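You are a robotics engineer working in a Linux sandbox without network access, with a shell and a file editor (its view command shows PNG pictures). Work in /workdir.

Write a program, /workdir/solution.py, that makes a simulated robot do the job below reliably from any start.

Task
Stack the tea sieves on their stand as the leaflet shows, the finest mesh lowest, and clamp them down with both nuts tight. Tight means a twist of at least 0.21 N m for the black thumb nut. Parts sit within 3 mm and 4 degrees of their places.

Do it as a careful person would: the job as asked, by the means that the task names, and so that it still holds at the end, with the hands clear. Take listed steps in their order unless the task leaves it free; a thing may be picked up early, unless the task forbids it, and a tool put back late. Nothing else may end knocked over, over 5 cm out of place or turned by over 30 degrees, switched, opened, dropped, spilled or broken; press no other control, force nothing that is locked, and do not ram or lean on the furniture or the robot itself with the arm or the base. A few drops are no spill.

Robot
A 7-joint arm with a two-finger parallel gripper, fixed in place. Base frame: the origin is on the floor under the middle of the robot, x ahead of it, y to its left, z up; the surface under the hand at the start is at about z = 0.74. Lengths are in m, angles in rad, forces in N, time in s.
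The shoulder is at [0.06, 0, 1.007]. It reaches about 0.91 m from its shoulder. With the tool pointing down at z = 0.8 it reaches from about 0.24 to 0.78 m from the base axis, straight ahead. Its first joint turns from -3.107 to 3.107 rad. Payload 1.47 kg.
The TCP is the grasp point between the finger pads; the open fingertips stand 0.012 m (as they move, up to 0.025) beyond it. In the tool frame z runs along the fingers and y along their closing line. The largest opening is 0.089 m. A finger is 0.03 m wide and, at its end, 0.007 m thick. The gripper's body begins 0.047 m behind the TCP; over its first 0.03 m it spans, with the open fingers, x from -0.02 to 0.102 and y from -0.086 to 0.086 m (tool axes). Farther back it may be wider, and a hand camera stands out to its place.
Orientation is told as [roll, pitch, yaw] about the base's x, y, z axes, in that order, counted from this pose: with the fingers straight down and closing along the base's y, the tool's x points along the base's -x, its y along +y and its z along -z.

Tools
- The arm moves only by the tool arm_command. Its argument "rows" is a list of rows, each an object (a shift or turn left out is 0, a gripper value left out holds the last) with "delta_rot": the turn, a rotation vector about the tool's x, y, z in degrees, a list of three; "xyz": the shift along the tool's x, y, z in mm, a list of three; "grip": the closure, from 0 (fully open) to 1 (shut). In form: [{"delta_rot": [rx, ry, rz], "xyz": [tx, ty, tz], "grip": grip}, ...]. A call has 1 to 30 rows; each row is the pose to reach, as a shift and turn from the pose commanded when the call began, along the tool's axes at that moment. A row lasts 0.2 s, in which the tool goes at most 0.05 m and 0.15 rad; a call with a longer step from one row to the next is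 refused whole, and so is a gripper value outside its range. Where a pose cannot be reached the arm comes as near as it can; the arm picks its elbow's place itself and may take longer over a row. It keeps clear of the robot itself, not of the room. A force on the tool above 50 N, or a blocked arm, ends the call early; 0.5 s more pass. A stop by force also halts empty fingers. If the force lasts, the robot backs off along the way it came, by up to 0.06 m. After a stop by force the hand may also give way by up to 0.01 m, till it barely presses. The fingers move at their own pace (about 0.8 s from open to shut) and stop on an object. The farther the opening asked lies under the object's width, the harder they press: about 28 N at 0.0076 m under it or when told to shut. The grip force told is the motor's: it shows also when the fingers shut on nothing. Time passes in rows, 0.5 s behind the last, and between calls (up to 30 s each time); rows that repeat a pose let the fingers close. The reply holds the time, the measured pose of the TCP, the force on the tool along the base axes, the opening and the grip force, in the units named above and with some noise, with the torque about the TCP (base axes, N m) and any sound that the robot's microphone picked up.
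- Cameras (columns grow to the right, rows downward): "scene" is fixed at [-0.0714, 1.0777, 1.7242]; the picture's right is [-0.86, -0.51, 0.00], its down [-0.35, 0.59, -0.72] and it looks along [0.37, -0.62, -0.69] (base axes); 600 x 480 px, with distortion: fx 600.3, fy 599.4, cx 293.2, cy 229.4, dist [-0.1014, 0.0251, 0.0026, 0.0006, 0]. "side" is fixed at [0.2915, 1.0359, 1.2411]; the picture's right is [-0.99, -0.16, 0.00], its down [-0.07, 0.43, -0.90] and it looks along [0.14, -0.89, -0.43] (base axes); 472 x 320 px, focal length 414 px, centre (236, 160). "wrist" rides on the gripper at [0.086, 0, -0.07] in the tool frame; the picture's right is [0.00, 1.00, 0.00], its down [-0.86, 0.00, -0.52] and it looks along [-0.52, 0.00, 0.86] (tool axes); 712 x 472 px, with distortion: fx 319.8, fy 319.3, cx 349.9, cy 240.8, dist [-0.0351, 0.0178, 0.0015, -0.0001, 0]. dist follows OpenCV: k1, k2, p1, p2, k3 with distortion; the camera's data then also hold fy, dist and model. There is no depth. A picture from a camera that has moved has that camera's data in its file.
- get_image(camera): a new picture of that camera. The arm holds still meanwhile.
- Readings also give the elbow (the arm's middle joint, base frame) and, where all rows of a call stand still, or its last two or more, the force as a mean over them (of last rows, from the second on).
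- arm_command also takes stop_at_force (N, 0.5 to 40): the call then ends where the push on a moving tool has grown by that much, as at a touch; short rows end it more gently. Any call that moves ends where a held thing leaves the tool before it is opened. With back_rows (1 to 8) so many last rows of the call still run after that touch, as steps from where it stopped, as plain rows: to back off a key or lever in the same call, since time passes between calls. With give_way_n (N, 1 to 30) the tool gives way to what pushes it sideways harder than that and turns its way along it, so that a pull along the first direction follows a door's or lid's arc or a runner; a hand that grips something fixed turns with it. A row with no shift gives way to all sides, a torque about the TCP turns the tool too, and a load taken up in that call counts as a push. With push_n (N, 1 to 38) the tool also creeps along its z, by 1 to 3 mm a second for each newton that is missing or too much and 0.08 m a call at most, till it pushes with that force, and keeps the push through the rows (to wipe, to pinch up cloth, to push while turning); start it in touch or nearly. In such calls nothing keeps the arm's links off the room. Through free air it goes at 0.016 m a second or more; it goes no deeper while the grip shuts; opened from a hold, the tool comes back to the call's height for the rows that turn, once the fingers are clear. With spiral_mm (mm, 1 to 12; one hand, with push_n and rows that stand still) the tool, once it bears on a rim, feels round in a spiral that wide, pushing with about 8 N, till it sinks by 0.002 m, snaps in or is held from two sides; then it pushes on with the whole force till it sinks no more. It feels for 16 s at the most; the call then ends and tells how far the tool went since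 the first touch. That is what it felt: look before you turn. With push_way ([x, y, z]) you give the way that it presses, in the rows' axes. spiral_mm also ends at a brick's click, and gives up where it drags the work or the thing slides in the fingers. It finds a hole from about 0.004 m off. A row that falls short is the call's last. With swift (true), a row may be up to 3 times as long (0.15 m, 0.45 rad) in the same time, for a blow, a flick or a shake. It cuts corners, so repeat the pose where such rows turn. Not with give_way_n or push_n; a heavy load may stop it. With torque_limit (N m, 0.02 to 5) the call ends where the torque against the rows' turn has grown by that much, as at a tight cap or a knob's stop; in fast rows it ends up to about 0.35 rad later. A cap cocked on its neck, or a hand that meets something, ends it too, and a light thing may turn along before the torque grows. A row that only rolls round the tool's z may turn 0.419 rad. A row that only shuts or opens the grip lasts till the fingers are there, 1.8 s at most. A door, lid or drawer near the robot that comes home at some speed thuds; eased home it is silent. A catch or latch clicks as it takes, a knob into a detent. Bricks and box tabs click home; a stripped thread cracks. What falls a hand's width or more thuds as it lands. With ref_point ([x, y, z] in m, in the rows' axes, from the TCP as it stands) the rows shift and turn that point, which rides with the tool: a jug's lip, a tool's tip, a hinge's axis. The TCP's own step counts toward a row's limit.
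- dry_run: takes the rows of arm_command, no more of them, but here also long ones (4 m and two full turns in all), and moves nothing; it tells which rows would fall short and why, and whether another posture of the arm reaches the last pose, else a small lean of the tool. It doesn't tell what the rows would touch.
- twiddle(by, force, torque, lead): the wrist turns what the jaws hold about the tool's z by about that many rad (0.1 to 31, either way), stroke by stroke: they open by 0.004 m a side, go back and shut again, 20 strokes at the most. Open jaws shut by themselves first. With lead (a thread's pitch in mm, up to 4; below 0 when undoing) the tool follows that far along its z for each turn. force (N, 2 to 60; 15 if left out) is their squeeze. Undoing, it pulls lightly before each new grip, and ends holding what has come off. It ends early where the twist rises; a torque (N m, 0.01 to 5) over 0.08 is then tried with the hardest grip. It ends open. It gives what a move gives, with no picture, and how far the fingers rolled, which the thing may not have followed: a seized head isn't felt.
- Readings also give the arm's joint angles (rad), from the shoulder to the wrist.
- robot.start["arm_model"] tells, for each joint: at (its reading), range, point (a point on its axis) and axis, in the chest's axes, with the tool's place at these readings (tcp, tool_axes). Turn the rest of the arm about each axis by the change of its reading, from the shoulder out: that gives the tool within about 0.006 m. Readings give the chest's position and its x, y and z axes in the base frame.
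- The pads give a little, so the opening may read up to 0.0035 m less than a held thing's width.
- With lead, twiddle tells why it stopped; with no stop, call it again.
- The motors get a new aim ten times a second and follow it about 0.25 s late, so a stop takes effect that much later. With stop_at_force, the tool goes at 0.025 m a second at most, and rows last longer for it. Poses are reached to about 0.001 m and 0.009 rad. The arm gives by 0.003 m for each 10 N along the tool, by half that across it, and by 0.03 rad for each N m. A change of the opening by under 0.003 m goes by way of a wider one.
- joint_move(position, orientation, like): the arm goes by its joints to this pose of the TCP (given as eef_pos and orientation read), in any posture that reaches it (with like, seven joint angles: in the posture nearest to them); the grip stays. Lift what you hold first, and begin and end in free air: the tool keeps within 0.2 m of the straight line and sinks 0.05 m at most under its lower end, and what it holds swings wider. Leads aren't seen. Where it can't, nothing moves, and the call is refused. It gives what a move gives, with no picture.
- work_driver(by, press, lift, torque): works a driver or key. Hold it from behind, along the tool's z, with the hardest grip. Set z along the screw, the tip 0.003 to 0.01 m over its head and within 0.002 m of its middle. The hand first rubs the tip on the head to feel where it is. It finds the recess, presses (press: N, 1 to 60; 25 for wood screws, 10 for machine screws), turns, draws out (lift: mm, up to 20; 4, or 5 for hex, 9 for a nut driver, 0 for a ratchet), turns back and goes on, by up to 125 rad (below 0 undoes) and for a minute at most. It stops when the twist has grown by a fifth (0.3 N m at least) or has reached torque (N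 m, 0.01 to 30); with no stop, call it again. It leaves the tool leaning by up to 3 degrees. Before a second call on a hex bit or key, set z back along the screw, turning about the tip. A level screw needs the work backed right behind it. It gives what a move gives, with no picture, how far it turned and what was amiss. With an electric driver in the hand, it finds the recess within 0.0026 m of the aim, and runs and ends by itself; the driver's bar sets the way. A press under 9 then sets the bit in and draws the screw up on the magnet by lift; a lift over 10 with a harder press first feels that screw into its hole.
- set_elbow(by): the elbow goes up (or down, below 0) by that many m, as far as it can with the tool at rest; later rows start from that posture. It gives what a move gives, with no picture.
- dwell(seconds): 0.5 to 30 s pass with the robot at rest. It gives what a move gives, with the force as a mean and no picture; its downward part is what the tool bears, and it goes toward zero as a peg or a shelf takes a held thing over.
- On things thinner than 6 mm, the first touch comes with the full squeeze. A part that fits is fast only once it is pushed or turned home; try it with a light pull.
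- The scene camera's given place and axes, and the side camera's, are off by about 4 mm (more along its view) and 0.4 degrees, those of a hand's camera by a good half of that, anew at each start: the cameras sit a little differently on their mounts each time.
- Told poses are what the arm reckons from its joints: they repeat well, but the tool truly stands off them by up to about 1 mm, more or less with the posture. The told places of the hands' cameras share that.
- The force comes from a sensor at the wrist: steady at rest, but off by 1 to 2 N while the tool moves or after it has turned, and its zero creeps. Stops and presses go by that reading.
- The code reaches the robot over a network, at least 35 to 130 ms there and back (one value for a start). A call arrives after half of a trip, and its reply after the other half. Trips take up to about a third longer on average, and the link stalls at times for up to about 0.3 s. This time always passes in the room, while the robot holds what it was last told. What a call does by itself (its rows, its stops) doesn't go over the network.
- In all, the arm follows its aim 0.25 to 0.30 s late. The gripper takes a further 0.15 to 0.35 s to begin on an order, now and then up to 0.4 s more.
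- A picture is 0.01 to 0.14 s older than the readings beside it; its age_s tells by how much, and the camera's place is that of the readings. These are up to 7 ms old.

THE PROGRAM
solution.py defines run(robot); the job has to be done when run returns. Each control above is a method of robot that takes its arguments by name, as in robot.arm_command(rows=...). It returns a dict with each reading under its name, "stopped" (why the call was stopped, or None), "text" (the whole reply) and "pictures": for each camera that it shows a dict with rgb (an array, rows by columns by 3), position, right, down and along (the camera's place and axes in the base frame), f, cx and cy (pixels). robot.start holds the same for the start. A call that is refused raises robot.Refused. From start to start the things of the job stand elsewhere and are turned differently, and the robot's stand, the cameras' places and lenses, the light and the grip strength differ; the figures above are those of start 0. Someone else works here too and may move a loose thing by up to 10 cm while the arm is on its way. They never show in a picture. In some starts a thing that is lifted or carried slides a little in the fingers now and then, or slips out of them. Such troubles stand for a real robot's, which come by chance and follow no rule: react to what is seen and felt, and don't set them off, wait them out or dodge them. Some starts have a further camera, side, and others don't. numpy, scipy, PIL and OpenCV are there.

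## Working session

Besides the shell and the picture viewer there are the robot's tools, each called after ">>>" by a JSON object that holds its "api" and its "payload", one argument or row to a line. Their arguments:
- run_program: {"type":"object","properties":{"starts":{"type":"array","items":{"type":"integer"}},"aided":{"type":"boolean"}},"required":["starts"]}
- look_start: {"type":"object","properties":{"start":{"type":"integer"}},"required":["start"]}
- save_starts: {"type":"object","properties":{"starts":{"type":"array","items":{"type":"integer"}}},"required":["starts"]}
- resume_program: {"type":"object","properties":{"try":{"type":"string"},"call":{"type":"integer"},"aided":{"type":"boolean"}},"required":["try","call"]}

Start 0 reads:
clock: 0.0
eef_pos: [0.3843, 0.2573, 1.076]
orientation: [0.0, 0.0, -0.002]
ft_force: [0.0, 0.0, 0.0]
moment: [0.0, 0.0, 0.0]
gripper_width: 0.0888
grip_force: 0.0
joint angles: [0.702, -0.22, -0.026, 1.96, -0.005, 1.401, -2.464]
elbow: [0.051, -0.009, 1.304]
chest position: [-0.0002, 0.0001, 1.0071]
chest axes: [[1.0, -0.0002, 0.0], [0.0002, 1.0, 0.0], [0.0, 0.0, 1.0]]
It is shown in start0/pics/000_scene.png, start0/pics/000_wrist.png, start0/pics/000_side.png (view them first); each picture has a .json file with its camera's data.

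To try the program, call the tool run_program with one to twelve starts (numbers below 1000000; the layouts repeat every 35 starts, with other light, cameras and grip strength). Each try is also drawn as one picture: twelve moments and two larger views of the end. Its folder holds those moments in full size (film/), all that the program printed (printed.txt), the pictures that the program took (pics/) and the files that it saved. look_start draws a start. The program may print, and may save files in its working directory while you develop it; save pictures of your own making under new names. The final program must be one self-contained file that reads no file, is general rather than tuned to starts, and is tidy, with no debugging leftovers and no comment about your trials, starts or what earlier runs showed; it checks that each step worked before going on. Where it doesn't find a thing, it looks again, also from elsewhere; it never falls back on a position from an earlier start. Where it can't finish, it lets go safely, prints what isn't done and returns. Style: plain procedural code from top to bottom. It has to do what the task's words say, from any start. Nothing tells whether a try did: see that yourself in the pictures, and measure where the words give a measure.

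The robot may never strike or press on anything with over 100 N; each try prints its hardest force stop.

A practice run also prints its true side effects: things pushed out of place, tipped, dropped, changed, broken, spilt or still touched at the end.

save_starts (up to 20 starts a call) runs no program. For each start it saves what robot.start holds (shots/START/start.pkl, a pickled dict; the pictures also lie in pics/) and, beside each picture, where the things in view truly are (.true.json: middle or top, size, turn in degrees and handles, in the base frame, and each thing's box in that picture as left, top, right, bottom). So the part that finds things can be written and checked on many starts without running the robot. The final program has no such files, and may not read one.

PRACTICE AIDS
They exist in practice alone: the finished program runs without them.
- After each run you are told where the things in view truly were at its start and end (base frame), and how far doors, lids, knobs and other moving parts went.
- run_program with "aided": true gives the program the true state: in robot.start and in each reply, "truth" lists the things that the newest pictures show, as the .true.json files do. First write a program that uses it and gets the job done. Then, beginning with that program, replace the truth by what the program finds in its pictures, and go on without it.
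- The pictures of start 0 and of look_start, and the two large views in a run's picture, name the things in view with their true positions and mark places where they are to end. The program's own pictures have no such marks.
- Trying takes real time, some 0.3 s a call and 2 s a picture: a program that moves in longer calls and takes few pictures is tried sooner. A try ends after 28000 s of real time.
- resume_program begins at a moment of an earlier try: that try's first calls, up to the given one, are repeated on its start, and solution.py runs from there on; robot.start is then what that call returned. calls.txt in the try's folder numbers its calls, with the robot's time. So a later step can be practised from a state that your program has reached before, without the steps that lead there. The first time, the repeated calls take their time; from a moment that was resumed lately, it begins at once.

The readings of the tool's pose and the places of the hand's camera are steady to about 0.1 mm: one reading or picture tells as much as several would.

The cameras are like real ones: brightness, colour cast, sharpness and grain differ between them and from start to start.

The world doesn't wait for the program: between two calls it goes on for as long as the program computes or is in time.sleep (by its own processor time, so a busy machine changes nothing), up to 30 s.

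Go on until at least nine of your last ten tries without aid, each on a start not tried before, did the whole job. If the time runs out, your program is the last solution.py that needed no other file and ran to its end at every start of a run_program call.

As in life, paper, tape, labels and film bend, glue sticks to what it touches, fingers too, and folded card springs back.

```bash
cd /workdir; ls -laR . | head -50; cat start0/pics/*.json; nproc; free -g; python3 -V
```

```text
.:
total 16
drwxr-xr-x  4 agent agent 4096 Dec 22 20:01 .
drwxr-xr-x 22 root  root  4096 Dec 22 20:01 ..
drwxr-xr-x  2 agent agent 4096 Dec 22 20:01 pics
drwxr-xr-x  3 agent agent 4096 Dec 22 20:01 start0

./pics:
total 8
drwxr-xr-x 2 agent agent 4096 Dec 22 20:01 .
drwxr-xr-x 4 agent agent 4096 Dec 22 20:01 ..

./start0:
total 12
drwxr-xr-x 3 agent agent 4096 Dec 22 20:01 .
drwxr-xr-x 4 agent agent 4096 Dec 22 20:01 ..
drwxr-xr-x 2 agent agent 4096 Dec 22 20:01 pics

./start0/pics:
total 1260
drwxr-xr-x 2 agent agent   4096 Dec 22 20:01 .
drwxr-xr-x 3 agent agent   4096 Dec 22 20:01 ..
-rw-r--r-- 1 agent agent    276 Jan  1  1970 000_scene.json
-rw-r--r-- 1 agent agent 444093 Jan  1  1970 000_scene.png
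-rw-r--r-- 1 agent agent    197 Jan  1  1970 000_side.json
-rw-r--r-- 1 agent agent 300992 Jan  1  1970 000_side.png
-rw-r--r-- 1 agent agent    274 Jan  1  1970 000_wrist.json
-rw-r--r-- 1 agent agent 517741 Jan  1  1970 000_wrist.png
{"position": [-0.0714, 1.0777, 1.7242], "right": [-0.859, -0.512, 0.0], "down": [-0.3543, 0.5944, -0.7219], "along": [0.3697, -0.6201, -0.6919], "f": 600.3, "cx": 293.2, "cy": 229.4, "fy": 599.4, "dist": [-0.1014, 0.0251, 0.0026, 0.0006, 0], "model": "radial", "age_s": 0.097}{"position": [0.2915, 1.0359, 1.2411], "right": [-0.9875, -0.1575, 0.0], "down": [-0.068, 0.426, -0.9022], "along": [0.1421, -0.8909, -0.4314], "f": 414.2, "cx": 236.0, "cy": 160.0, "age_s": 0.088}{"position": [0.2983, 0.2575, 1.147], "right": [0.0012, 1.0, -0.0005], "down": [0.8552, -0.0008, 0.5182], "along": [0.5182, -0.001, -0.8552], "f": 319.8, "cx": 349.9, "cy": 240.8, "fy": 319.3, "dist": [-0.0351, 0.0178, 0.0015, -0.0001, 0], "model": "radial", "age_s": 0.106}2
               total        used        free      shared  buff/cache   available
Mem:               3           0           3           0           0           3
Swap:              0           0           0
Python 3.13.15
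```

View /workdir/start0/pics/000_scene.png

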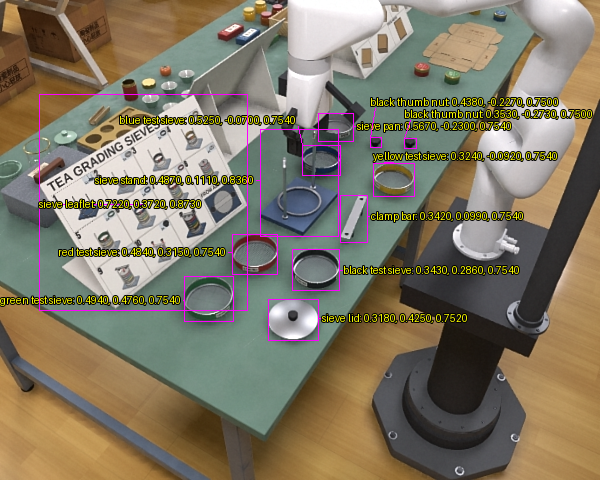

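View /workdir/start0/pics/000_wrist.png

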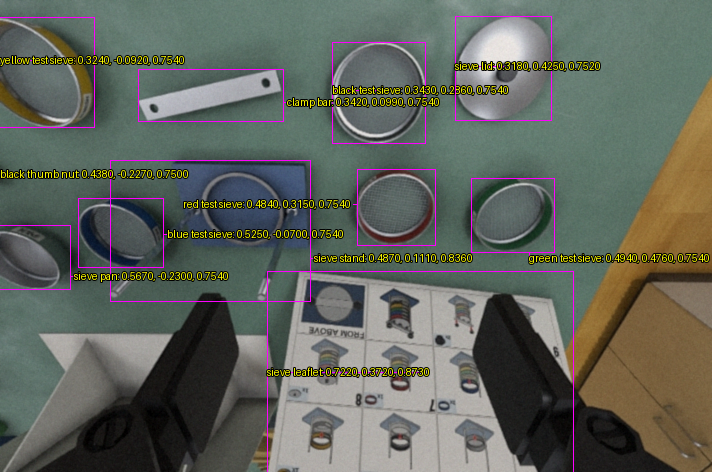

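View /workdir/start0/pics/000_side.png

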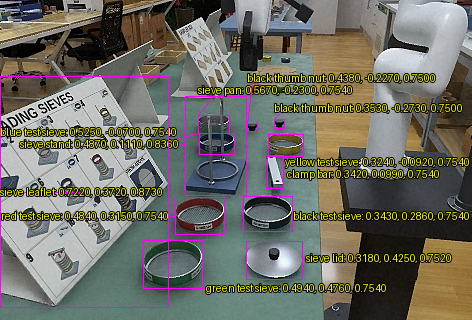

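>>> {"api": "save_starts", "payload": {
  "starts": [0,1,2,3,4,5,6,7,8,9,10,11,12,13,14,15,16,17,18,19]
}}

```text
shots/0: start.pkl, pics/000_scene.true.json, pics/000_wrist.true.json, pics/000_side.true.json
shots/1: start.pkl, pics/000_scene.true.json, pics/000_wrist.true.json, pics/000_side.true.json
shots/2: start.pkl, pics/000_scene.true.json, pics/000_wrist.true.json, pics/000_side.true.json
shots/3: start.pkl, pics/000_scene.true.json, pics/000_wrist.true.json, pics/000_side.true.json
shots/4: start.pkl, pics/000_scene.true.json, pics/000_wrist.true.json, pics/000_side.true.json
shots/5: start.pkl, pics/000_scene.true.json, pics/000_wrist.true.json, pics/000_side.true.json
shots/6: start.pkl, pics/000_scene.true.json, pics/000_wrist.true.json, pics/000_side.true.json
shots/7: start.pkl, pics/000_scene.true.json, pics/000_wrist.true.json, pics/000_side.true.json
shots/8: start.pkl, pics/000_scene.true.json, pics/000_wrist.true.json, pics/000_side.true.json
shots/9: start.pkl, pics/000_scene.true.json, pics/000_wrist.true.json, pics/000_side.true.json
shots/10: start.pkl, pics/000_scene.true.json, pics/000_wrist.true.json, pics/000_side.true.json
shots/11: start.pkl, pics/000_scene.true.json, pics/000_wrist.true.json, pics/000_side.true.json
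shots/12: start.pkl, pics/000_scene.true.json, pics/000_wrist.true.json, pics/000_side.true.json
shots/13: start.pkl, pics/000_scene.true.json, pics/000_wrist.true.json, pics/000_side.true.json
shots/14: start.pkl, pics/000_scene.true.json, pics/000_wrist.true.json, pics/000_side.true.json
shots/15: start.pkl, pics/000_scene.true.json, pics/000_wrist.true.json, pics/000_side.true.json
shots/16: start.pkl, pics/000_scene.true.json, pics/000_wrist.true.json, pics/000_side.true.json
shots/17: start.pkl, pics/000_scene.true.json, pics/000_wrist.true.json, pics/000_side.true.json
shots/18: start.pkl, pics/000_scene.true.json, pics/000_wrist.true.json, pics/000_side.true.json
shots/19: start.pkl, pics/000_scene.true.json, pics/000_wrist.true.json, pics/000_side.true.json
```

```bash
cd /workdir; ls -R shots | head -40; cat shots/0/pics/*scene*.true.json; pip list 2>/dev/null
```

```text
shots:
0
1
10
11
12
13
14
15
16
17
18
19
2
3
4
5
6
7
8
9

shots/0:
pics
start.pkl

shots/0/pics:
000_scene.json
000_scene.png
000_scene.true.json
000_side.json
000_side.png
000_side.true.json
000_wrist.json
000_wrist.png
000_wrist.true.json

shots/1:
pics
start.pkl
{"time_s": 0.0, "things": [{"name": "sieve stand", "centre": [0.487, 0.111, 0.836], "size": [0.17, 0.124, 0.193], "yaw": -91.0, "tilt": 0, "foot_top_z": [0.74, 0.933], "box": [260, 129, 338, 236]}, {"name": "sieve pan", "centre": [0.567, -0.23, 0.754], "size": [0.103, 0.103, 0.028], "yaw": 120.0, "tilt": 0, "foot_top_z": [0.74, 0.768], "box": [318, 113, 353, 141]}, {"name": "black test sieve", "centre": [0.343, 0.286, 0.754], "size": [0.103, 0.103, 0.028], "yaw": 168.0, "tilt": 0, "foot_top_z": [0.74, 0.768], "box": [292, 249, 339, 290]}, {"name": "yellow test sieve", "centre": [0.324, -0.092, 0.754], "size": [0.103, 0.103, 0.028],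 "yaw": -99.0, "tilt": 0, "foot_top_z": [0.74, 0.768], "box": [373, 163, 414, 196]}, {"name": "green test sieve", "centre": [0.494, 0.476, 0.754], "size": [0.103, 0.103, 0.028], "yaw": 14.0, "tilt": 0, "foot_top_z": [0.74, 0.768], "box": [184, 276, 233, 321]}, {"name": "blue test sieve", "centre": [0.525, -0.07, 0.754], "size": [0.103, 0.103, 0.028], "yaw": -68.0, "tilt": 0, "foot_top_z": [0.74, 0.768], "box": [302, 145, 340, 175]}, {"name": "red test sieve", "centre": [0.484, 0.315, 0.754], "size": [0.103, 0.103, 0.028], "yaw": 82.0, "tilt": 0, "foot_top_z": [0.74, 0.768], "box": [232, 234, 277, 274]}, {"name": "sieve lid", "centre": [0.318, 0.425, 0.752], "size": [0.103, 0.103, 0.024], "yaw": -83.0, "tilt": 0, "foot_top_z": [0.74, 0.764], "box": [268, 299, 318, 340]}, {"name": "clamp bar", "centre": [0.342, 0.099, 0.754], "size": [0.16, 0.022, 0.028], "yaw": 101.0, "tilt": 0, "foot_top_z": [0.74, 0.768], "box": [340, 195, 367, 242]}, {"name": "black thumb nut", "centre": [0.353, -0.273, 0.75], "size": [0.031, 0.027, 0.021], "yaw": 149.0, "tilt": 0, "foot_top_z": [0.74, 0.761], "box": [404, 138, 416, 148]}, {"name": "black thumb nut", "centre": [0.438, -0.227, 0.75], "size": [0.031, 0.027, 0.021], "yaw": -12.0, "tilt": 0, "foot_top_z": [0.74, 0.761], "box": [370, 137, 381, 147]}, {"name": "sieve leaflet", "centre": [0.722, 0.372, 0.873], "size": [0.42, 0.193, 0.265], "yaw": -98.0, "tilt": 0, "foot_top_z": [0.74, 1.005], "box": [39, 94, 247, 310]}]}
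```

>>> {"api": "save_starts", "payload": {
  "starts": [20,21,22,23,24,25,26,27,28,29,30,31,32,33,34]
}}

```text
shots/20: start.pkl, pics/000_scene.true.json, pics/000_wrist.true.json, pics/000_side.true.json
shots/21: start.pkl, pics/000_scene.true.json, pics/000_wrist.true.json, pics/000_side.true.json
shots/22: start.pkl, pics/000_scene.true.json, pics/000_wrist.true.json, pics/000_side.true.json
shots/23: start.pkl, pics/000_scene.true.json, pics/000_wrist.true.json, pics/000_side.true.json
shots/24: start.pkl, pics/000_scene.true.json, pics/000_wrist.true.json, pics/000_side.true.json
shots/25: start.pkl, pics/000_scene.true.json, pics/000_wrist.true.json, pics/000_side.true.json
shots/26: start.pkl, pics/000_scene.true.json, pics/000_wrist.true.json, pics/000_side.true.json
shots/27: start.pkl, pics/000_scene.true.json, pics/000_wrist.true.json, pics/000_side.true.json
shots/28: start.pkl, pics/000_scene.true.json, pics/000_wrist.true.json, pics/000_side.true.json
shots/29: start.pkl, pics/000_scene.true.json, pics/000_wrist.true.json, pics/000_side.true.json
shots/30: start.pkl, pics/000_scene.true.json, pics/000_wrist.true.json, pics/000_side.true.json
shots/31: start.pkl, pics/000_scene.true.json, pics/000_wrist.true.json, pics/000_side.true.json
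shots/32: start.pkl, pics/000_scene.true.json, pics/000_wrist.true.json, pics/000_side.true.json
shots/33: start.pkl, pics/000_scene.true.json, pics/000_wrist.true.json, pics/000_side.true.json
shots/34: start.pkl, pics/000_scene.true.json, pics/000_wrist.true.json, pics/000_side.true.json
```

```bash
cd /workdir; python3 -c "
import pickle,json,numpy as np,cv2,scipy
print(cv2.__version__,scipy.__version__,np.__version__)
s=pickle.load(open('shots/0/start.pkl','rb'))
for k,v in s.items():
    if k!='pictures': print(k,':',v)
for k,v in s['pictures'].items(): print(k,{a:b for a,b in v.items() if a!='rgb'})
for i in range(20):
    t={}
    for c in ['scene']:
        d=json.load(open(f'shots/{i}/pics/000_{c}.true.json'))
    s=pickle.load(open(f'shots/{i}/start.pkl','rb'))
    print(i,s['eef_pos'],s['orientation'])
    for x in d['things']: print('   ',x['name'],x['centre'],x['size'],x['yaw'],x['tilt'])
" | head -150
```

```text
4.12.0 1.16.1 2.3.5
stopped : None
text : clock: 0.0
eef_pos: [0.3843, 0.2573, 1.076]
orientation: [0.0, 0.0, -0.002]
ft_force: [0.0, 0.0, 0.0]
moment: [0.0, 0.0, 0.0]
gripper_width: 0.0888
grip_force: 0.0
joint angles: [0.702, -0.22, -0.026, 1.96, -0.005, 1.401, -2.464]
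elbow: [0.051, -0.009, 1.304]
chest position: [-0.0002, 0.0001, 1.0071]
chest axes: [[1.0, -0.0002, 0.0], [0.0002, 1.0, 0.0], [0.0, 0.0, 1.0]]
clock : 0.0
eef_pos : [0.3843, 0.2573, 1.076]
orientation : [0.0, 0.0, -0.002]
ft_force : [0.0, 0.0, 0.0]
moment : [0.0, 0.0, 0.0]
gripper_width : 0.0888
grip_force : 0.0
joint angles : [0.702, -0.22, -0.026, 1.96, -0.005, 1.401, -2.464]
elbow : [0.051, -0.009, 1.304]
chest position : [-0.0002, 0.0001, 1.0071]
chest axes : [[1.0, -0.0002, 0.0], [0.0002, 1.0, 0.0], [0.0, 0.0, 1.0]]
arm_model : {'at': [0.70075, -0.21939, -0.02635, 1.96, -0.00576, 1.40115, -2.46475], 'range': [[-3.05433, 3.05433], [-2.02458, 2.05949], [-3.05433, 3.05433], [-0.05236, 3.15905], [-3.05433, 3.05433], [-1.65806, 3.10669], [-3.05433, 3.05433]], 'point': [[0.06, 0.0, 0.0], [0.06, 0.0, 0.0], [0.0113, -0.0411, 0.286], [0.0513, -0.0091, 0.2974], [0.3251, 0.2099, 0.3159], [0.3251, 0.2099, 0.3159], [0.3844, 0.2575, 0.2188]], 'axis': [[0.0, 0.0, 1.0], [-0.6448, 0.7643, 0.0], [-0.1663, -0.1403, 0.976], [-0.6249, 0.7807, 0.0057], [0.7688, 0.6167, -0.1691], [-0.6257, 0.7801, 0.0001], [-0.0002, -0.0001, -1.0]], 'slides': [False, False, False, False, False, False, False], 'tcp': [0.3844, 0.2575, 0.069], 'tool_axes': [[-1.0, 0.0008, 0.0002], [0.0008, 1.0, -0.0001], [-0.0002, -0.0001, -1.0]]}
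scene {'position': array([-0.0714,  1.0777,  1.7242]), 'right': array([-0.859, -0.512,  0.   ]), 'down': array([-0.3543,  0.5944, -0.7219]), 'along': array([ 0.3697, -0.6201, -0.6919]), 'f': 600.3, 'cx': 293.2, 'cy': 229.4, 'fy': 599.4, 'dist': array([-0.1014,  0.0251,  0.0026,  0.0006,  0.    ]), 'model': 'radial', 'age_s': 0.097}
wrist {'position': array([0.2983, 0.2575, 1.147 ]), 'right': array([ 1.2e-03,  1.0e+00, -5.0e-04]), 'down': array([ 8.552e-01, -8.000e-04,  5.182e-01]), 'along': array([ 0.5182, -0.001 , -0.8552]), 'f': 319.8, 'cx': 349.9, 'cy': 240.8, 'fy': 319.3, 'dist': array([-0.0351,  0.0178,  0.0015, -0.0001,  0.    ]), 'model': 'radial', 'age_s': 0.106}
side {'position': array([0.2915, 1.0359, 1.2411]), 'right': array([-0.9875, -0.1575,  0.    ]), 'down': array([-0.068 ,  0.426 , -0.9022]), 'along': array([ 0.1421, -0.8909, -0.4314]), 'f': 414.2, 'cx': 236.0, 'cy': 160.0, 'age_s': 0.088}
0 [0.3843, 0.2573, 1.076] [0.0, 0.0, -0.002]
    sieve stand [0.487, 0.111, 0.836] [0.17, 0.124, 0.193] -91.0 0
    sieve pan [0.567, -0.23, 0.754] [0.103, 0.103, 0.028] 120.0 0
    black test sieve [0.343, 0.286, 0.754] [0.103, 0.103, 0.028] 168.0 0
    yellow test sieve [0.324, -0.092, 0.754] [0.103, 0.103, 0.028] -99.0 0
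    green test sieve [0.494, 0.476, 0.754] [0.103, 0.103, 0.028] 14.0 0
    blue test sieve [0.525, -0.07, 0.754] [0.103, 0.103, 0.028] -68.0 0
    red test sieve [0.484, 0.315, 0.754] [0.103, 0.103, 0.028] 82.0 0
    sieve lid [0.318, 0.425, 0.752] [0.103, 0.103, 0.024] -83.0 0
    clamp bar [0.342, 0.099, 0.754] [0.16, 0.022, 0.028] 101.0 0
    black thumb nut [0.353, -0.273, 0.75] [0.031, 0.027, 0.021] 149.0 0
    black thumb nut [0.438, -0.227, 0.75] [0.031, 0.027, 0.021] -12.0 0
    sieve leaflet [0.722, 0.372, 0.873] [0.42, 0.193, 0.265] -98.0 0
1 [0.0803, 0.4064, 1.0239] [0.0, 0.0, 0.002]
    sieve stand [0.444, 0.359, 0.836] [0.17, 0.124, 0.193] -33.0 0
    sieve pan [0.704, 0.263, 0.754] [0.103, 0.103, 0.028] 140.0 0
    black test sieve [0.213, 0.388, 0.754] [0.103, 0.103, 0.028] -134.0 0
    yellow test sieve [0.526, 0.178, 0.754] [0.103, 0.103, 0.028] 118.0 0
    green test sieve [0.218, 0.638, 0.754] [0.103, 0.103, 0.028] -145.0 0
    blue test sieve [0.681, 0.045, 0.754] [0.103, 0.103, 0.028] -31.0 0
    red test sieve [0.338, 0.552, 0.754] [0.103, 0.103, 0.028] 130.0 0
    sieve lid [0.068, 0.546, 0.752] [0.103, 0.103, 0.024] 58.0 0
    clamp bar [0.347, 0.252, 0.754] [0.16, 0.022, 0.028] 154.0 0
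    black thumb nut [0.449, 0.112, 0.75] [0.031, 0.027, 0.021] -34.0 0
    black thumb nut [0.501, 0.032, 0.75] [0.031, 0.027, 0.021] -151.0 0
2 [0.477, 0.24, 0.9922] [0.0, 0.0, 0.002]
    sieve stand [0.527, 0.343, 0.836] [0.17, 0.124, 0.193] -45.0 0
    sieve pan [0.78, 0.13, 0.754] [0.103, 0.103, 0.028] -25.0 0
    black test sieve [0.293, 0.357, 0.754] [0.103, 0.103, 0.028] -134.0 0
    yellow test sieve [0.582, 0.169, 0.754] [0.103, 0.103, 0.028] 43.0 0
    green test sieve [0.307, 0.628, 0.754] [0.103, 0.103, 0.028] -151.0 0
    blue test sieve [0.712, 0.307, 0.754] [0.103, 0.103, 0.028] 129.0 0
    red test sieve [0.421, 0.515, 0.754] [0.103, 0.103, 0.028] 125.0 0
    sieve lid [0.16, 0.534, 0.752] [0.103, 0.103, 0.024] 2.0 0
    clamp bar [0.407, 0.265, 0.754] [0.16, 0.022, 0.028] 174.0 0
    black thumb nut [0.67, 0.061, 0.75] [0.031, 0.027, 0.021] -49.0 0
    black thumb nut [0.622, 0.014, 0.75] [0.031, 0.027, 0.021] 43.0 0
3 [0.1552, 0.4373, 1.0642] [0.0, 0.0, 0.0]
    sieve stand [0.321, 0.431, 0.836] [0.17, 0.124, 0.193] -45.0 0
    sieve pan [0.673, 0.279, 0.754] [0.103, 0.103, 0.028] 151.0 0
    black test sieve [0.087, 0.46, 0.754] [0.103, 0.103, 0.028] 34.0 0
    yellow test sieve [0.354, 0.191, 0.754] [0.103, 0.103, 0.028] 29.0 0
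    green test sieve [0.053, 0.759, 0.754] [0.103, 0.103, 0.028] 150.0 0
    blue test sieve [0.49, 0.303, 0.754] [0.103, 0.103, 0.028] 119.0 0
    red test sieve [0.189, 0.561, 0.754] [0.103, 0.103, 0.028] 153.0 0
    sieve lid [-0.043, 0.585, 0.752] [0.103, 0.103, 0.024] -124.0 0
    clamp bar [0.237, 0.355, 0.754] [0.16, 0.022, 0.028] -39.0 0
    black thumb nut [0.467, 0.125, 0.75] [0.031, 0.027, 0.021] 4.0 0
    black thumb nut [0.419, 0.032, 0.75] [0.031, 0.027, 0.021] -32.0 0
4 [-0.0063, 0.3568, 1.0156] [-0.002, 0.0, 0.002]
    sieve stand [0.38, 0.351, 0.836] [0.17, 0.124, 0.193] -40.0 0
    sieve pan [0.597, 0.109, 0.754] [0.103, 0.103, 0.028] 141.0 0
    black test sieve [0.185, 0.29, 0.754] [0.103, 0.103, 0.028] 168.0 0
    yellow test sieve [0.436, 0.147, 0.754] [0.103, 0.103, 0.028] 135.0 0
    green test sieve [0.192, 0.619, 0.754] [0.103, 0.103, 0.028] 107.0 0
    blue test sieve [0.582, 0.308, 0.754] [0.103, 0.103, 0.028] 114.0 0
    red test sieve [0.271, 0.495, 0.754] [0.103, 0.103, 0.028] -133.0 0
    sieve lid [0.075, 0.513, 0.752] [0.103, 0.103, 0.024] 116.0 0
    clamp bar [0.303, 0.195, 0.754] [0.16, 0.022, 0.028] 85.0 0
    black thumb nut [0.56, -0.049, 0.75] [0.031, 0.027, 0.021] -163.0 0
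    black thumb nut [0.731, 0.149, 0.75] [0.031, 0.027, 0.021] -1.0 0
5 [0.1054, 0.4582, 0.9989] [0.0, 0.0, 0.002]
    sieve stand [0.429, 0.392, 0.836] [0.17, 0.124, 0.193] -48.0 0
    sieve pan [0.757, 0.177, 0.754] [0.103, 0.103, 0.028] 98.0 0
    black test sieve [0.228, 0.442, 0.754] [0.103, 0.103, 0.028] -74.0 0
    yellow test sieve [0.488, 0.183, 0.754] [0.103, 0.103, 0.028] 56.0 0
    green test sieve [0.226, 0.676, 0.754] [0.103, 0.103, 0.028] -59.0 0
    blue test sieve [0.583, 0.289, 0.754] [0.103, 0.103, 0.028] -33.0 0
    red test sieve [0.344, 0.561, 0.754] [0.103, 0.103, 0.028] 120.0 0
    sieve lid [0.083, 0.591, 0.752] [0.103, 0.103, 0.024] -78.0 0
    clamp bar [0.311, 0.297, 0.754] [0.16, 0.022, 0.028] -93.0 0
    black thumb nut [0.58, 0.044, 0.75] [0.031, 0.027, 0.021] -96.0 0
    black thumb nut [0.696, 0.019, 0.75] [0.031, 0.027, 0.021] -147.0 0
6 [0.1901, 0.3565, 1.0545] [0.0, 0.0, 0.0]
    sieve stand [0.32, 0.487, 0.836] [0.17, 0.124, 0.193] -45.0 0
    sieve pan [0.45, 0.359, 0.754] [0.103, 0.103, 0.028] -47.0 0
    black test sieve [0.083, 0.542, 0.754] [0.103, 0.103, 0.028] -75.0 0
    yellow test sieve [0.384, 0.15, 0.754] [0.103, 0.103, 0.028] 175.0 0
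    green test sieve [0.125, 0.776, 0.754] [0.103, 0.103, 0.028] -98.0 0
    blue test sieve [0.523, 0.516, 0.754] [0.103, 0.103, 0.028] -101.0 0
    red test sieve [0.23, 0.679, 0.754] [0.103, 0.103, 0.028] 131.0 0
    sieve lid [-0.031, 0.659, 0.752] [0.103, 0.103, 0.024] -72.0 0
    clamp bar [0.26, 0.289, 0.754] [0.16, 0.022, 0.028] -78.0 0
    black thumb nut [0.581, 0.282, 0.75] [0.031, 0.027, 0.021] 17.0 0
    black thumb nut [0.519, 0.266, 0.75] [0.031, 0.027, 0.021] 30.0 0
7 [0.413, 0.209, 1.0266] [0.0, 0.0, 0.002]
    sieve stand [0.543, 0.023, 0.836] [0.17, 0.124, 0.193] 172.0 0
    sieve pan [0.578, -0.275, 0.754] [0.103, 0.103, 0.028] -70.0 0
    black test sieve [0.38, 0.178, 0.754] [0.103, 0.103, 0.028] -79.0 0
    yellow test sieve [0.398, -0.22, 0.754] [0.103, 0.103, 0.028] -120.0 0
    green test sieve [0.611, 0.344, 0.754] [0.103, 0.103, 0.028] 14.0 0
    blue test sieve [0.685, -0.131, 0.754] [0.103, 0.103, 0.028] 99.0 0
    red test sieve [0.587, 0.185, 0.754] [0.103, 0.103, 0.028] 79.0 0
    sieve lid [0.377, 0.355, 0.752] [0.103, 0.103, 0.024] -103.0 0
    clamp bar [0.321, -0.04, 0.754] [0.16, 0.022, 0.028] -82.0 0
    black thumb nut [0.576, -0.416, 0.75] [0.031, 0.027, 0.021] 22.0 0
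    black thumb nut [0.402, 0.001, 0.75] [0.031, 0.027, 0.021] -7.0 0
8 [0.4593, 0.0553, 1.0565] [0.0, 0.0, 0.002]
    sieve stand [0.451, 0.376, 0.836] [0.17, 0.124, 0.193] -34.0 0
    sieve pan [0.763, 0.236, 0.754] [0.103, 0.103, 0.028] 12.0 0
    black test sieve [0.325, 0.235, 0.754] [0.103, 0.103, 0.028] 133.0 0
    yellow test sieve [0.609, 0.084, 0.754] [0.103, 0.103, 0.028] 139.0 0
    green test sieve [0.183, 0.662, 0.754] [0.103, 0.103, 0.028] -18.0 0
    blue test sieve [0.629, 0.307, 0.754] [0.103, 0.103, 0.028] 142.0 0
    red test sieve [0.317, 0.533, 0.754] [0.103, 0.103, 0.028] 152.0 0
    sieve lid [0.114, 0.535, 0.752] [0.103, 0.103, 0.024] -134.0 0
    clamp bar [0.435, 0.241, 0.754] [0.16, 0.022, 0.028] 135.0 0
    black thumb nut [0.425, 0.108, 0.75] [0.031, 0.027, 0.021] 107.0 0
    black thumb nut [0.401, 0.164, 0.75] [0.031, 0.027, 0.021] -114.0 0
9 [0.4537, 0.0925, 0.9946] [0.0, 0.0, -0.002]
    sieve stand [0.527, 0.414, 0.836] [0.17, 0.124, 0.193] -45.0 0
    sieve pan [0.854, 0.219, 0.754] [0.103, 0.103, 0.028] 94.0 0
    black test sieve [0.265, 0.455, 0.754] [0.103, 0.103, 0.028] -100.0 0
    yellow test sieve [0.554, 0.201, 0.754] [0.103, 0.103, 0.028] -19.0 0
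    green test sieve [0.249, 0.683, 0.754] [0.103, 0.103, 0.028] -132.0 0
    blue test sieve [0.707, 0.276, 0.754] [0.103, 0.103, 0.028] -132.0 0
    red test sieve [0.397, 0.558, 0.754] [0.103, 0.103, 0.028] 150.0 0
    sieve lid [0.158, 0.557, 0.752] [0.103, 0.103, 0.024] 43.0 0
    clamp bar [0.435, 0.318, 0.754] [0.16, 0.022, 0.028] -29.0 0
    black thumb nut [0.673, 0.139, 0.75] [0.031, 0.027, 0.021] 139.0 0
    black thumb nut [0.767, 0.106, 0.75] [0.031, 0.027, 0.021] -60.0 0
10 [0.4542, 0.0899, 1.0223] [0.0, 0.0, -0.002]Exception ignored on flushing sys.stdout:
BrokenPipeError: [Errno 32] Broken pipe
```

```bash
cd /workdir; mkdir -p view; python3 -c "
import pickle,json,numpy as np,cv2
for k,ids in enumerate([range(0,6),range(6,12)]):
    ims=[]
    for i in ids:
        s=pickle.load(open(f'shots/{i}/start.pkl','rb'))
        im=cv2.resize(s['pictures']['scene']['rgb'],(600,480))[:,:,::-1].copy()
        cv2.putText(im,str(i),(5,25),0,1,(0,0,255),2)
        ims.append(im)
    cv2.imwrite(f'view/m{k}.png',np.vstack([np.hstack(ims[:3]),np.hstack(ims[3:])]))
for i in range(35):
    s=pickle.load(open(f'shots/{i}/start.pkl','rb'))
    print(i,s['eef_pos'],{k:(v['rgb'].shape[:2],v['f'],np.round(v['position'],2).tolist()) for k,v in s['pictures'].items()})
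"
```

```text
0 [0.3843, 0.2573, 1.076] {'scene': ((480, 600), 600.3, [-0.07, 1.08, 1.72]), 'wrist': ((472, 712), 319.8, [0.3, 0.26, 1.15]), 'side': ((320, 472), 414.2, [0.29, 1.04, 1.24])}
1 [0.0803, 0.4064, 1.0239] {'scene': ((480, 600), 600.3, [0.37, -0.93, 2.13]), 'wrist': ((472, 712), 319.8, [-0.01, 0.41, 1.09]), 'side': ((320, 472), 439.6, [0.48, -0.94, 1.38])}
2 [0.477, 0.24, 0.9922] {'scene': ((480, 600), 490.3, [-0.25, 0.52, 1.55]), 'wrist': ((472, 712), 319.8, [0.39, 0.24, 1.06]), 'side': ((320, 472), 439.6, [-0.78, 0.65, 1.23])}
3 [0.1552, 0.4373, 1.0642] {'scene': ((480, 600), 497.6, [0.42, -0.29, 1.65]), 'wrist': ((472, 712), 319.8, [0.07, 0.44, 1.14]), 'side': ((320, 472), 439.6, [0.72, -0.78, 1.42])}
4 [-0.0063, 0.3568, 1.0156] {'scene': ((480, 600), 543.5, [0.4, -0.54, 1.5]), 'wrist': ((472, 712), 319.8, [-0.09, 0.36, 1.09]), 'side': ((320, 472), 439.6, [-0.65, 0.48, 1.09])}
5 [0.1054, 0.4582, 0.9989] {'scene': ((480, 600), 549.6, [0.38, -0.35, 1.68]), 'wrist': ((472, 712), 319.8, [0.02, 0.46, 1.07]), 'side': ((320, 472), 377.4, [-0.31, 0.96, 1.28])}
6 [0.1901, 0.3565, 1.0545] {'scene': ((480, 600), 600.3, [0.41, -0.6, 1.63]), 'wrist': ((472, 712), 319.8, [0.1, 0.36, 1.13]), 'side': ((320, 472), 386.5, [-0.61, 0.76, 1.2])}
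7 [0.413, 0.209, 1.0266] {'scene': ((480, 600), 600.3, [-0.02, -0.67, 1.53]), 'wrist': ((472, 712), 319.8, [0.33, 0.21, 1.1]), 'side': ((320, 472), 439.6, [-0.46, 0.9, 1.39])}
8 [0.4593, 0.0553, 1.0565] {'scene': ((480, 600), 600.3, [-0.66, 0.61, 2.34]), 'wrist': ((472, 712), 319.8, [0.37, 0.05, 1.13]), 'side': ((320, 472), 409.4, [0.73, -0.59, 1.1])}
9 [0.4537, 0.0925, 0.9946] {'scene': ((480, 600), 538.4, [-0.24, 0.54, 1.61]), 'wrist': ((472, 712), 319.8, [0.37, 0.09, 1.07]), 'side': ((320, 472), 428.3, [1.02, -0.39, 1.29])}
10 [0.4542, 0.0899, 1.0223] {'scene': ((480, 600), 522.7, [-0.26, 0.82, 1.5]), 'wrist': ((472, 712), 319.8, [0.37, 0.09, 1.09]), 'side': ((320, 472), 439.6, [0.29, -0.52, 1.29])}
11 [0.4077, 0.2472, 1.0547] {'scene': ((480, 600), 483.9, [-0.42, 0.59, 1.59]), 'wrist': ((472, 712), 319.8, [0.32, 0.25, 1.13]), 'side': ((320, 472), 439.6, [-0.94, 0.84, 1.24])}
12 [0.4236, -0.3253, 1.0355] {'scene': ((480, 600), 511.1, [0.1, 0.53, 1.58]), 'wrist': ((472, 712), 319.8, [0.34, -0.33, 1.11]), 'side': ((320, 472), 439.6, [-0.15, 1.06, 1.29])}
13 [0.1622, 0.4075, 1.0198] {'scene': ((480, 600), 600.3, [0.45, -0.53, 2.0]), 'wrist': ((472, 712), 319.8, [0.08, 0.41, 1.09]), 'side': ((320, 472), 437.3, [0.34, -0.63, 1.29])}
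14 [0.4908, -0.2104, 0.9842] {'scene': ((480, 600), 543.9, [0.09, 0.63, 1.65]), 'wrist': ((472, 712), 319.8, [0.41, -0.21, 1.06]), 'side': ((320, 472), 439.6, [0.01, 1.28, 1.18])}
15 [0.1777, 0.3817, 1.0699] {'scene': ((480, 600), 600.3, [0.78, -0.69, 2.25]), 'wrist': ((472, 712), 319.8, [0.09, 0.38, 1.14]), 'side': ((320, 472), 439.6, [-0.53, 0.44, 1.09])}
16 [0.3817, 0.3735, 1.0596] {'scene': ((480, 600), 600.3, [0.04, 1.24, 1.6]), 'wrist': ((472, 712), 319.8, [0.3, 0.37, 1.13]), 'side': ((320, 472), 439.6, [-0.16, 0.96, 1.11])}
17 [0.4389, 0.1284, 1.0152] {'scene': ((480, 600), 522.6, [-0.44, 0.49, 1.53]), 'wrist': ((472, 712), 319.8, [0.35, 0.13, 1.09]), 'side': ((320, 472), 439.6, [0.57, -0.67, 1.1])}
18 [0.324, -0.4111, 1.0848] {'scene': ((480, 600), 513.6, [0.36, 0.42, 1.61]), 'wrist': ((472, 712), 319.8, [0.24, -0.41, 1.16]), 'side': ((320, 472), 410.5, [-0.61, -0.55, 1.31])}
19 [0.1421, 0.4754, 1.0669] {'scene': ((480, 600), 503.4, [0.49, -0.31, 1.58]), 'wrist': ((472, 712), 319.8, [0.06, 0.48, 1.14]), 'side': ((320, 472), 439.6, [-0.47, 0.46, 1.26])}
20 [0.4554, -0.0849, 1.0502] {'scene': ((480, 600), 600.3, [0.12, 1.1, 1.65]), 'wrist': ((472, 712), 319.8, [0.37, -0.08, 1.12]), 'side': ((320, 472), 381.0, [0.07, -0.75, 1.31])}
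21 [0.3686, 0.2795, 1.0919] {'scene': ((480, 600), 600.3, [-0.4, 0.38, 1.57]), 'wrist': ((472, 712), 319.8, [0.28, 0.28, 1.16]), 'side': ((320, 472), 439.6, [0.55, -1.0, 1.29])}
22 [0.4702, 0.2529, 1.0915] {'scene': ((480, 600), 457.9, [-0.34, 0.75, 1.44]), 'wrist': ((472, 712), 319.8, [0.38, 0.25, 1.16]), 'side': ((320, 472), 363.5, [0.73, -0.38, 1.29])}
23 [0.065, 0.4879, 0.9886] {'scene': ((480, 600), 501.0, [0.36, -0.21, 1.7]), 'wrist': ((472, 712), 319.8, [-0.02, 0.49, 1.06]), 'side': ((320, 472), 410.5, [-0.47, 0.97, 1.19])}
24 [0.0286, 0.3769, 1.0471] {'scene': ((480, 600), 600.3, [0.78, -0.67, 1.82]), 'wrist': ((472, 712), 319.8, [-0.06, 0.38, 1.12]), 'side': ((320, 472), 437.4, [1.0, -0.48, 1.22])}
25 [0.3824, 0.0872, 1.0591] {'scene': ((480, 600), 520.0, [-0.33, 0.49, 1.7]), 'wrist': ((472, 712), 319.8, [0.3, 0.09, 1.13]), 'side': ((320, 472), 439.6, [1.08, -0.7, 1.24])}
26 [0.4545, 0.0891, 0.99] {'scene': ((480, 600), 600.3, [-0.69, 0.88, 2.2]), 'wrist': ((472, 712), 319.8, [0.37, 0.09, 1.06]), 'side': ((320, 472), 412.9, [-0.52, 0.56, 1.32])}
27 [0.433, 0.313, 1.0044] {'scene': ((480, 600), 541.7, [-0.26, 0.78, 1.59]), 'wrist': ((472, 712), 319.8, [0.35, 0.31, 1.08]), 'side': ((320, 472), 439.6, [0.41, -0.99, 1.28])}
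28 [0.3978, -0.2367, 1.0589] {'scene': ((480, 600), 480.4, [0.26, 0.56, 1.61]), 'wrist': ((472, 712), 319.8, [0.31, -0.24, 1.13]), 'side': ((320, 472), 439.6, [-0.13, -1.2, 1.27])}
29 [0.2015, 0.3665, 1.0011] {'scene': ((480, 600), 600.3, [0.56, -0.79, 1.61]), 'wrist': ((472, 712), 319.8, [0.12, 0.37, 1.07]), 'side': ((320, 472), 426.5, [-0.53, 0.63, 1.3])}
30 [0.4663, -0.0245, 1.0403] {'scene': ((480, 600), 600.3, [0.37, 0.78, 1.76]), 'wrist': ((472, 712), 319.8, [0.38, -0.02, 1.11]), 'side': ((320, 472), 374.6, [-0.37, -0.72, 1.32])}
31 [0.2568, 0.3472, 1.0001] {'scene': ((480, 600), 527.7, [0.82, -0.5, 1.39]), 'wrist': ((472, 712), 319.8, [0.17, 0.35, 1.07]), 'side': ((320, 472), 439.6, [-0.51, 0.53, 1.25])}
32 [-0.0634, 0.4653, 1.071] {'scene': ((480, 600), 531.4, [0.43, -0.47, 1.49]), 'wrist': ((472, 712), 319.8, [-0.15, 0.47, 1.14]), 'side': ((320, 472), 420.4, [-0.6, 0.58, 1.32])}
33 [0.1132, 0.4063, 1.0166] {'scene': ((480, 600), 540.4, [0.26, -0.46, 1.54]), 'wrist': ((472, 712), 319.8, [0.03, 0.41, 1.09]), 'side': ((320, 472), 439.6, [-0.65, 0.46, 1.24])}
34 [0.4582, 0.0654, 1.0032] {'scene': ((480, 600), 517.1, [-0.34, 0.44, 1.61]), 'wrist': ((472, 712), 319.8, [0.37, 0.07, 1.07]), 'side': ((320, 472), 439.6, [-0.96, 0.5, 1.17])}
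```

View /workdir/view/m0.png

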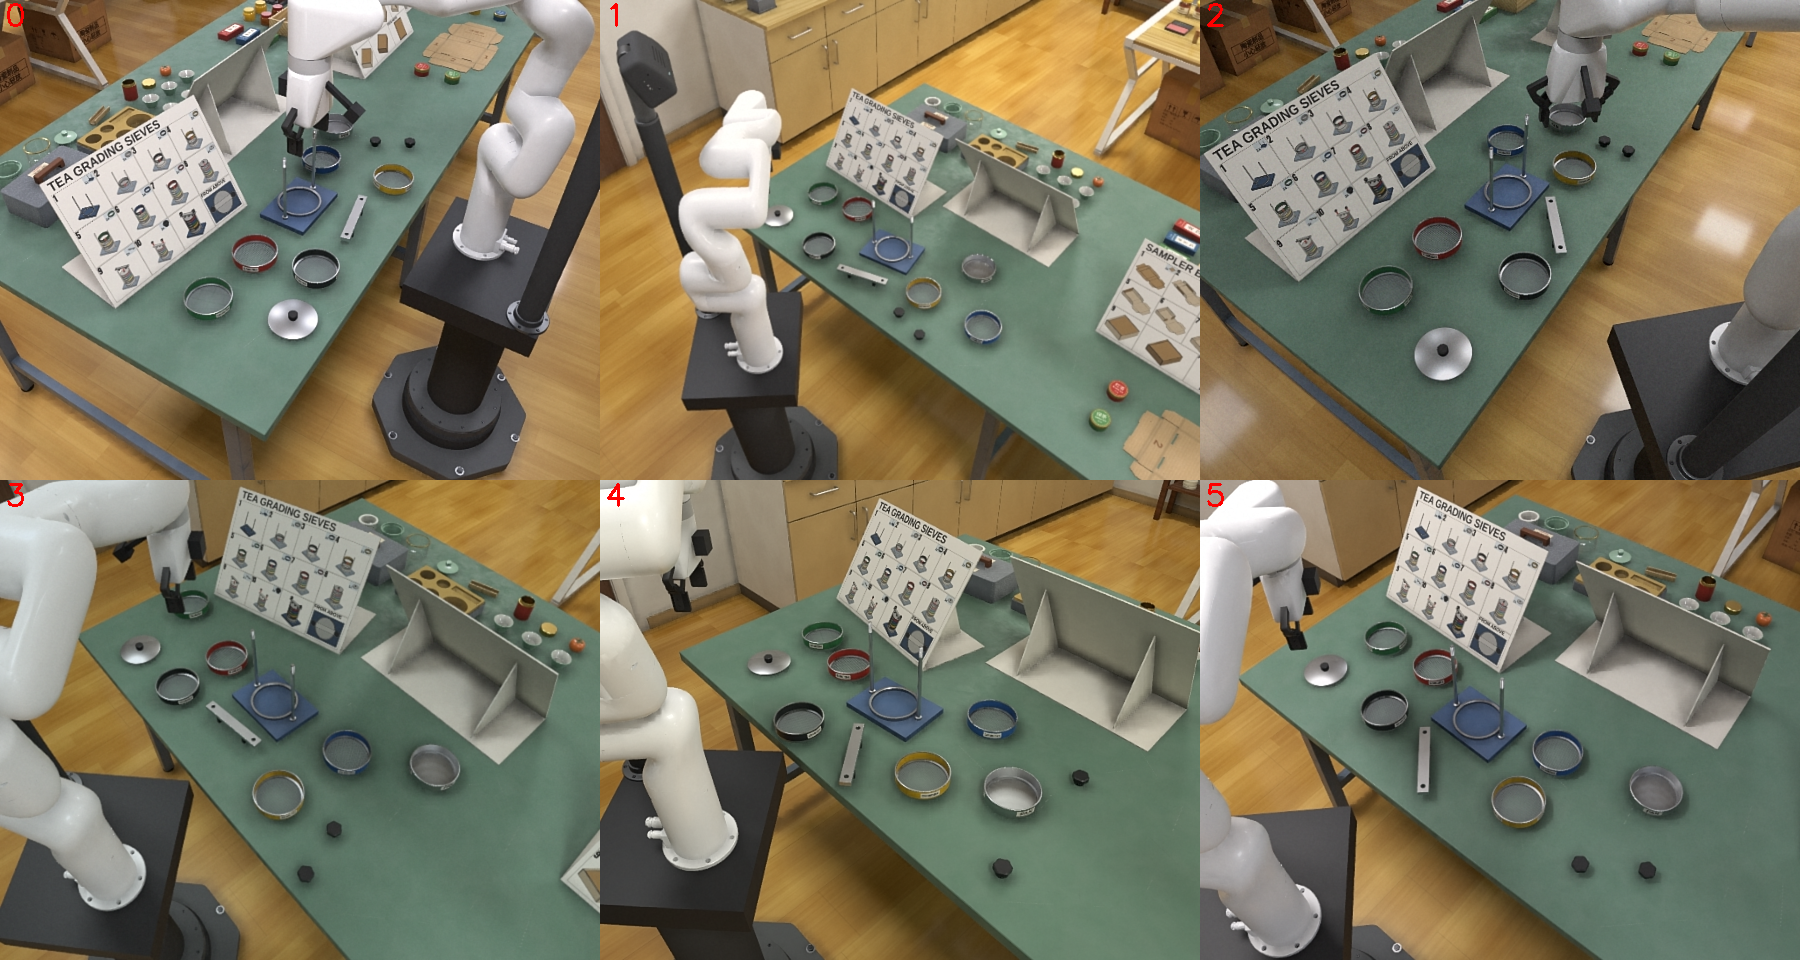

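```bash
cd /workdir; mkdir -p dev; cat > dev/lib0.py <<'EOF'
import numpy as np, cv2, pickle, math
from scipy.spatial.transform import Rotation as Rot
R0 = np.diag([-1.0, 1.0, -1.0])
S = {}
def rot_of(o): return Rot.from_euler('xyz', o).as_matrix() @ R0
def ori_of(R): return Rot.from_matrix(R @ R0.T).as_euler('xyz')
def down(yaw, pitch=0.0):
    return Rot.from_euler('z', yaw).as_matrix() @ Rot.from_euler('y', pitch).as_matrix() @ R0
def note(r):
    S['r'] = r
    if 'eef_pos' in r:
        S['p'] = np.array(r['eef_pos']); S['R'] = rot_of(r['orientation'])
    return r
def rows_to(p0, Ra, p1, Rb, step=0.045, turn=0.14):
    d = Ra.T @ (np.array(p1) - p0); rv = Rot.from_matrix(Ra.T @ Rb).as_rotvec()
    n = max(1, math.ceil(np.linalg.norm(d)/step), math.ceil(np.linalg.norm(rv)/turn))
    return n, d, rv
def move(robot, p, R=None, grip=None, step=0.045, **kw):
    R = S['R'] if R is None else R
    while True:
        n, d, rv = rows_to(S['p'], S['R'], p, R, step)
        m = min(n, 30)
        rows = [dict(xyz=(d*1000*(i+1)/n).tolist(), delta_rot=np.degrees(rv*(i+1)/n).tolist()) for i in range(m)]
        if grip is not None:
            for r in rows: r['grip'] = grip
        r = note(robot.arm_command(rows=rows, **kw))
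        if m == n or r['stopped']: return r
def shot(robot, name, cam='wrist'):
    r = robot.get_image(camera=cam)
    pickle.dump(r, open(name + '.pkl', 'wb'))
    return r
def thing(r, name, k=0):
    return [t for t in r['truth'] if t['name'] == name][k]
EOF
cat > dev/e1.py <<'EOF'
def run(robot):
    import os
    print(os.getcwd(), os.listdir('.'))
    note(robot.start)
    tr = robot.start['truth']
    print(tr)
    T = tr if isinstance(tr, list) else tr['things']
    def g(n): return [t for t in T if t['name']==n][0]
    L = g('sieve leaflet'); c = np.array(L['centre']); yaw = np.radians(L['yaw']) + np.pi/2
    n = np.array([np.cos(yaw), np.sin(yaw), 0]); s = np.array([-n[1], n[0], 0])
    # camera looks 30 deg below horizontal
    R = down(yaw, -np.radians(29))
    def cam_at(pc, R): return pc - R @ np.array([0.086, 0, -0.07])
    al = R @ np.array([-0.52, 0, 0.86])
    print(al)
    face = c - n*0.03
    r = move(robot, S['p'] + [0,0,0.04]); print(r['text'], r.keys(), r['pictures'].keys())
    r = move(robot, cam_at(face - al*0.36 + [0,0,-0.03], R), R); print(r['text'])
    r = shot(robot, 'l0'); print(r['text'], r.keys())
    for k,(a,b) in enumerate([(0.12,0.02),(0,0.02),(-0.12,0.02),(-0.12,-0.06),(0,-0.06),(0.12,-0.06)]):
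        up = np.cross(al, s)*np.sign(np.cross(al, s)[2])
        r = move(robot, cam_at(face - al*0.2 + s*a + up*b, R), R); print(r['stopped'], r['eef_pos'])
        shot(robot, f'l{k+1}')
EOF
cat dev/lib0.py dev/e1.py > solution.py
```

```text
(no output)
```

>>> {"api": "run_program", "payload": {
  "starts": [0],
  "aided": true
}}

```text
start 0: the program ran to its end; ended at 15 s after 15 calls; force stops 0; side effects: none; picture: runs/003_start0/film.png
truly, at the start (base frame, m): sieve stand middle [0.487, 0.111, 0.836], turned -91.0 degrees; sieve pan middle [0.567, -0.23, 0.754], turned 120.0 degrees; black test sieve middle [0.343, 0.286, 0.754], turned 168.0 degrees; yellow test sieve middle [0.324, -0.092, 0.754], turned -99.0 degrees; green test sieve middle [0.494, 0.476, 0.754], turned 14.0 degrees; blue test sieve middle [0.525, -0.07, 0.754], turned -68.0 degrees; red test sieve middle [0.484, 0.315, 0.754], turned 82.0 degrees; sieve lid middle [0.318, 0.425, 0.752], turned -83.0 degrees; clamp bar middle [0.342, 0.099, 0.754], turned 101.0 degrees; black thumb nut middle [0.353, -0.273, 0.75], turned 149.0 degrees; black thumb nut middle [0.438, -0.227, 0.75], turned -12.0 degrees; sieve leaflet middle [0.722, 0.372, 0.873], turned -98.0 degrees
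truly, at the end (base frame, m): sieve stand middle [0.487, 0.111, 0.836], turned -91.0 degrees; sieve pan middle [0.567, -0.23, 0.754], turned 120.0 degrees; black test sieve middle [0.343, 0.286, 0.754], turned 168.0 degrees; yellow test sieve middle [0.324, -0.092, 0.754], turned -99.0 degrees; green test sieve middle [0.494, 0.476, 0.754], turned 14.0 degrees; blue test sieve middle [0.525, -0.07, 0.754], turned -68.0 degrees; red test sieve middle [0.484, 0.315, 0.754], turned 82.0 degrees; sieve lid middle [0.318, 0.425, 0.752], turned -83.0 degrees; clamp bar middle [0.342, 0.099, 0.754], turned 101.0 degrees; black thumb nut middle [0.353, -0.273, 0.75], turned 149.0 degrees; black thumb nut middle [0.438, -0.227, 0.75], turned -12.0 degrees; sieve leaflet middle [0.722, 0.372, 0.873], turned -98.0 degrees
e': [0.103, 0.103, 0.028], 'yaw': 14.0, 'tilt': 0, 'foot_top_z': [0.74, 0.768]}, {'name': 'blue test sieve', 'centre': [0.525, -0.07, 0.754], 'size': [0.103, 0.103, 0.028], 'yaw': -68.0, 'tilt': 0, 'foot_top_z': [0.74, 0.768]}, {'name': 'red test sieve', 'centre': [0.484, 0.315, 0.754], 'size': [0.103, 0.103, 0.028], 'yaw': 82.0, 'tilt': 0, 'foot_top_z': [0.74, 0.768]}, {'name': 'sieve lid', 'centre': [0.318, 0.425, 0.752], 'size': [0.103, 0.103, 0.024], 'yaw': -83.0, 'tilt': 0, 'foot_top_z': [0.74, 0.764]}, {'name': 'clamp bar', 'centre': [0.342, 0.099, 0.754], 'size': [0.16, 0.022, 0.028], 'yaw': 101.0, 'tilt': 0, 'foot_top_z': [0.74, 0.768]}, {'name': 'black thumb nut', 'centre': [0.353, -0.273, 0.75], 'size': [0.031, 0.027, 0.021], 'yaw': 149.0, 'tilt': 0, 'foot_top_z': [0.74, 0.761]}, {'name': 'black thumb nut', 'centre': [0.438, -0.227, 0.75], 'size': [0.031, 0.027, 0.021], 'yaw': -12.0, 'tilt': 0, 'foot_top_z': [0.74, 0.761]}, {'name': 'sieve leaflet',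 'centre': [0.722, 0.372, 0.873], 'size': [0.42, 0.193, 0.265], 'yaw': -98.0, 'tilt': 0, 'foot_top_z': [0.74, 1.005]}]
[ 0.86325482 -0.12132255 -0.50007195]
clock: 0.8
eef_pos: [0.3842, 0.2574, 1.1159]
orientation: [0.0, 0.0, -0.002]
ft_force: [0.2, 0.1, -0.1]
moment: [-0.02, 0.02, 0.0]
gripper_width: 0.0888
grip_force: 0.1
joint angles: [0.698, -0.206, -0.024, 1.833, -0.005, 1.513, -2.466]
elbow: [0.0541, -0.006, 1.3051]
joints allow a turn about the tool's z of: [5.585, -0.524]
chest position: [-0.0002, 0.0001, 1.0071]
chest axes: [[1.0, 0.0, 0.0], [0.0, 1.0, 0.0], [0.0, 0.0, 1.0]] dict_keys(['stopped', 'text', 'clock', 'eef_pos', 'orientation', 'ft_force', 'moment', 'gripper_width', 'grip_force', 'joint angles', 'elbow', "joints allow a turn about the tool's z of", 'chest position', 'chest axes', 'truth', 'pictures']) dict_keys([])
clock: 3.3
eef_pos: [0.4906, 0.4048, 1.0047]
orientation: [0.004, -0.503, -0.14]
ft_force: [-0.4, 0.1, -0.1]
moment: [-0.02, -0.07, -0.01]
gripper_width: 0.0888
grip_force: 0.1
joint angles: [0.78, 0.197, 0.117, 1.806, -0.562, 0.942, -1.82]
elbow: [0.133, 0.081, 1.284]
joints allow a turn about the tool's z of: [4.887, -1.222]
chest position: [-0.0002, 0.0001, 1.0071]
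chest axes: [[1.0, 0.0, 0.0], [0.0, 1.0, 0.0], [0.0, 0.0, 1.0]]
taken dict_keys(['stopped', 'text', 'taken', 'truth', 'pictures'])
None [0.6529, 0.4994, 0.9686]
None [0.638, 0.3877, 0.9711]
None [0.6211, 0.264, 0.9712]
None [0.5816, 0.2712, 0.9019]
None [0.5974, 0.3892, 0.9005]
None [0.6151, 0.5076, 0.9011]
```

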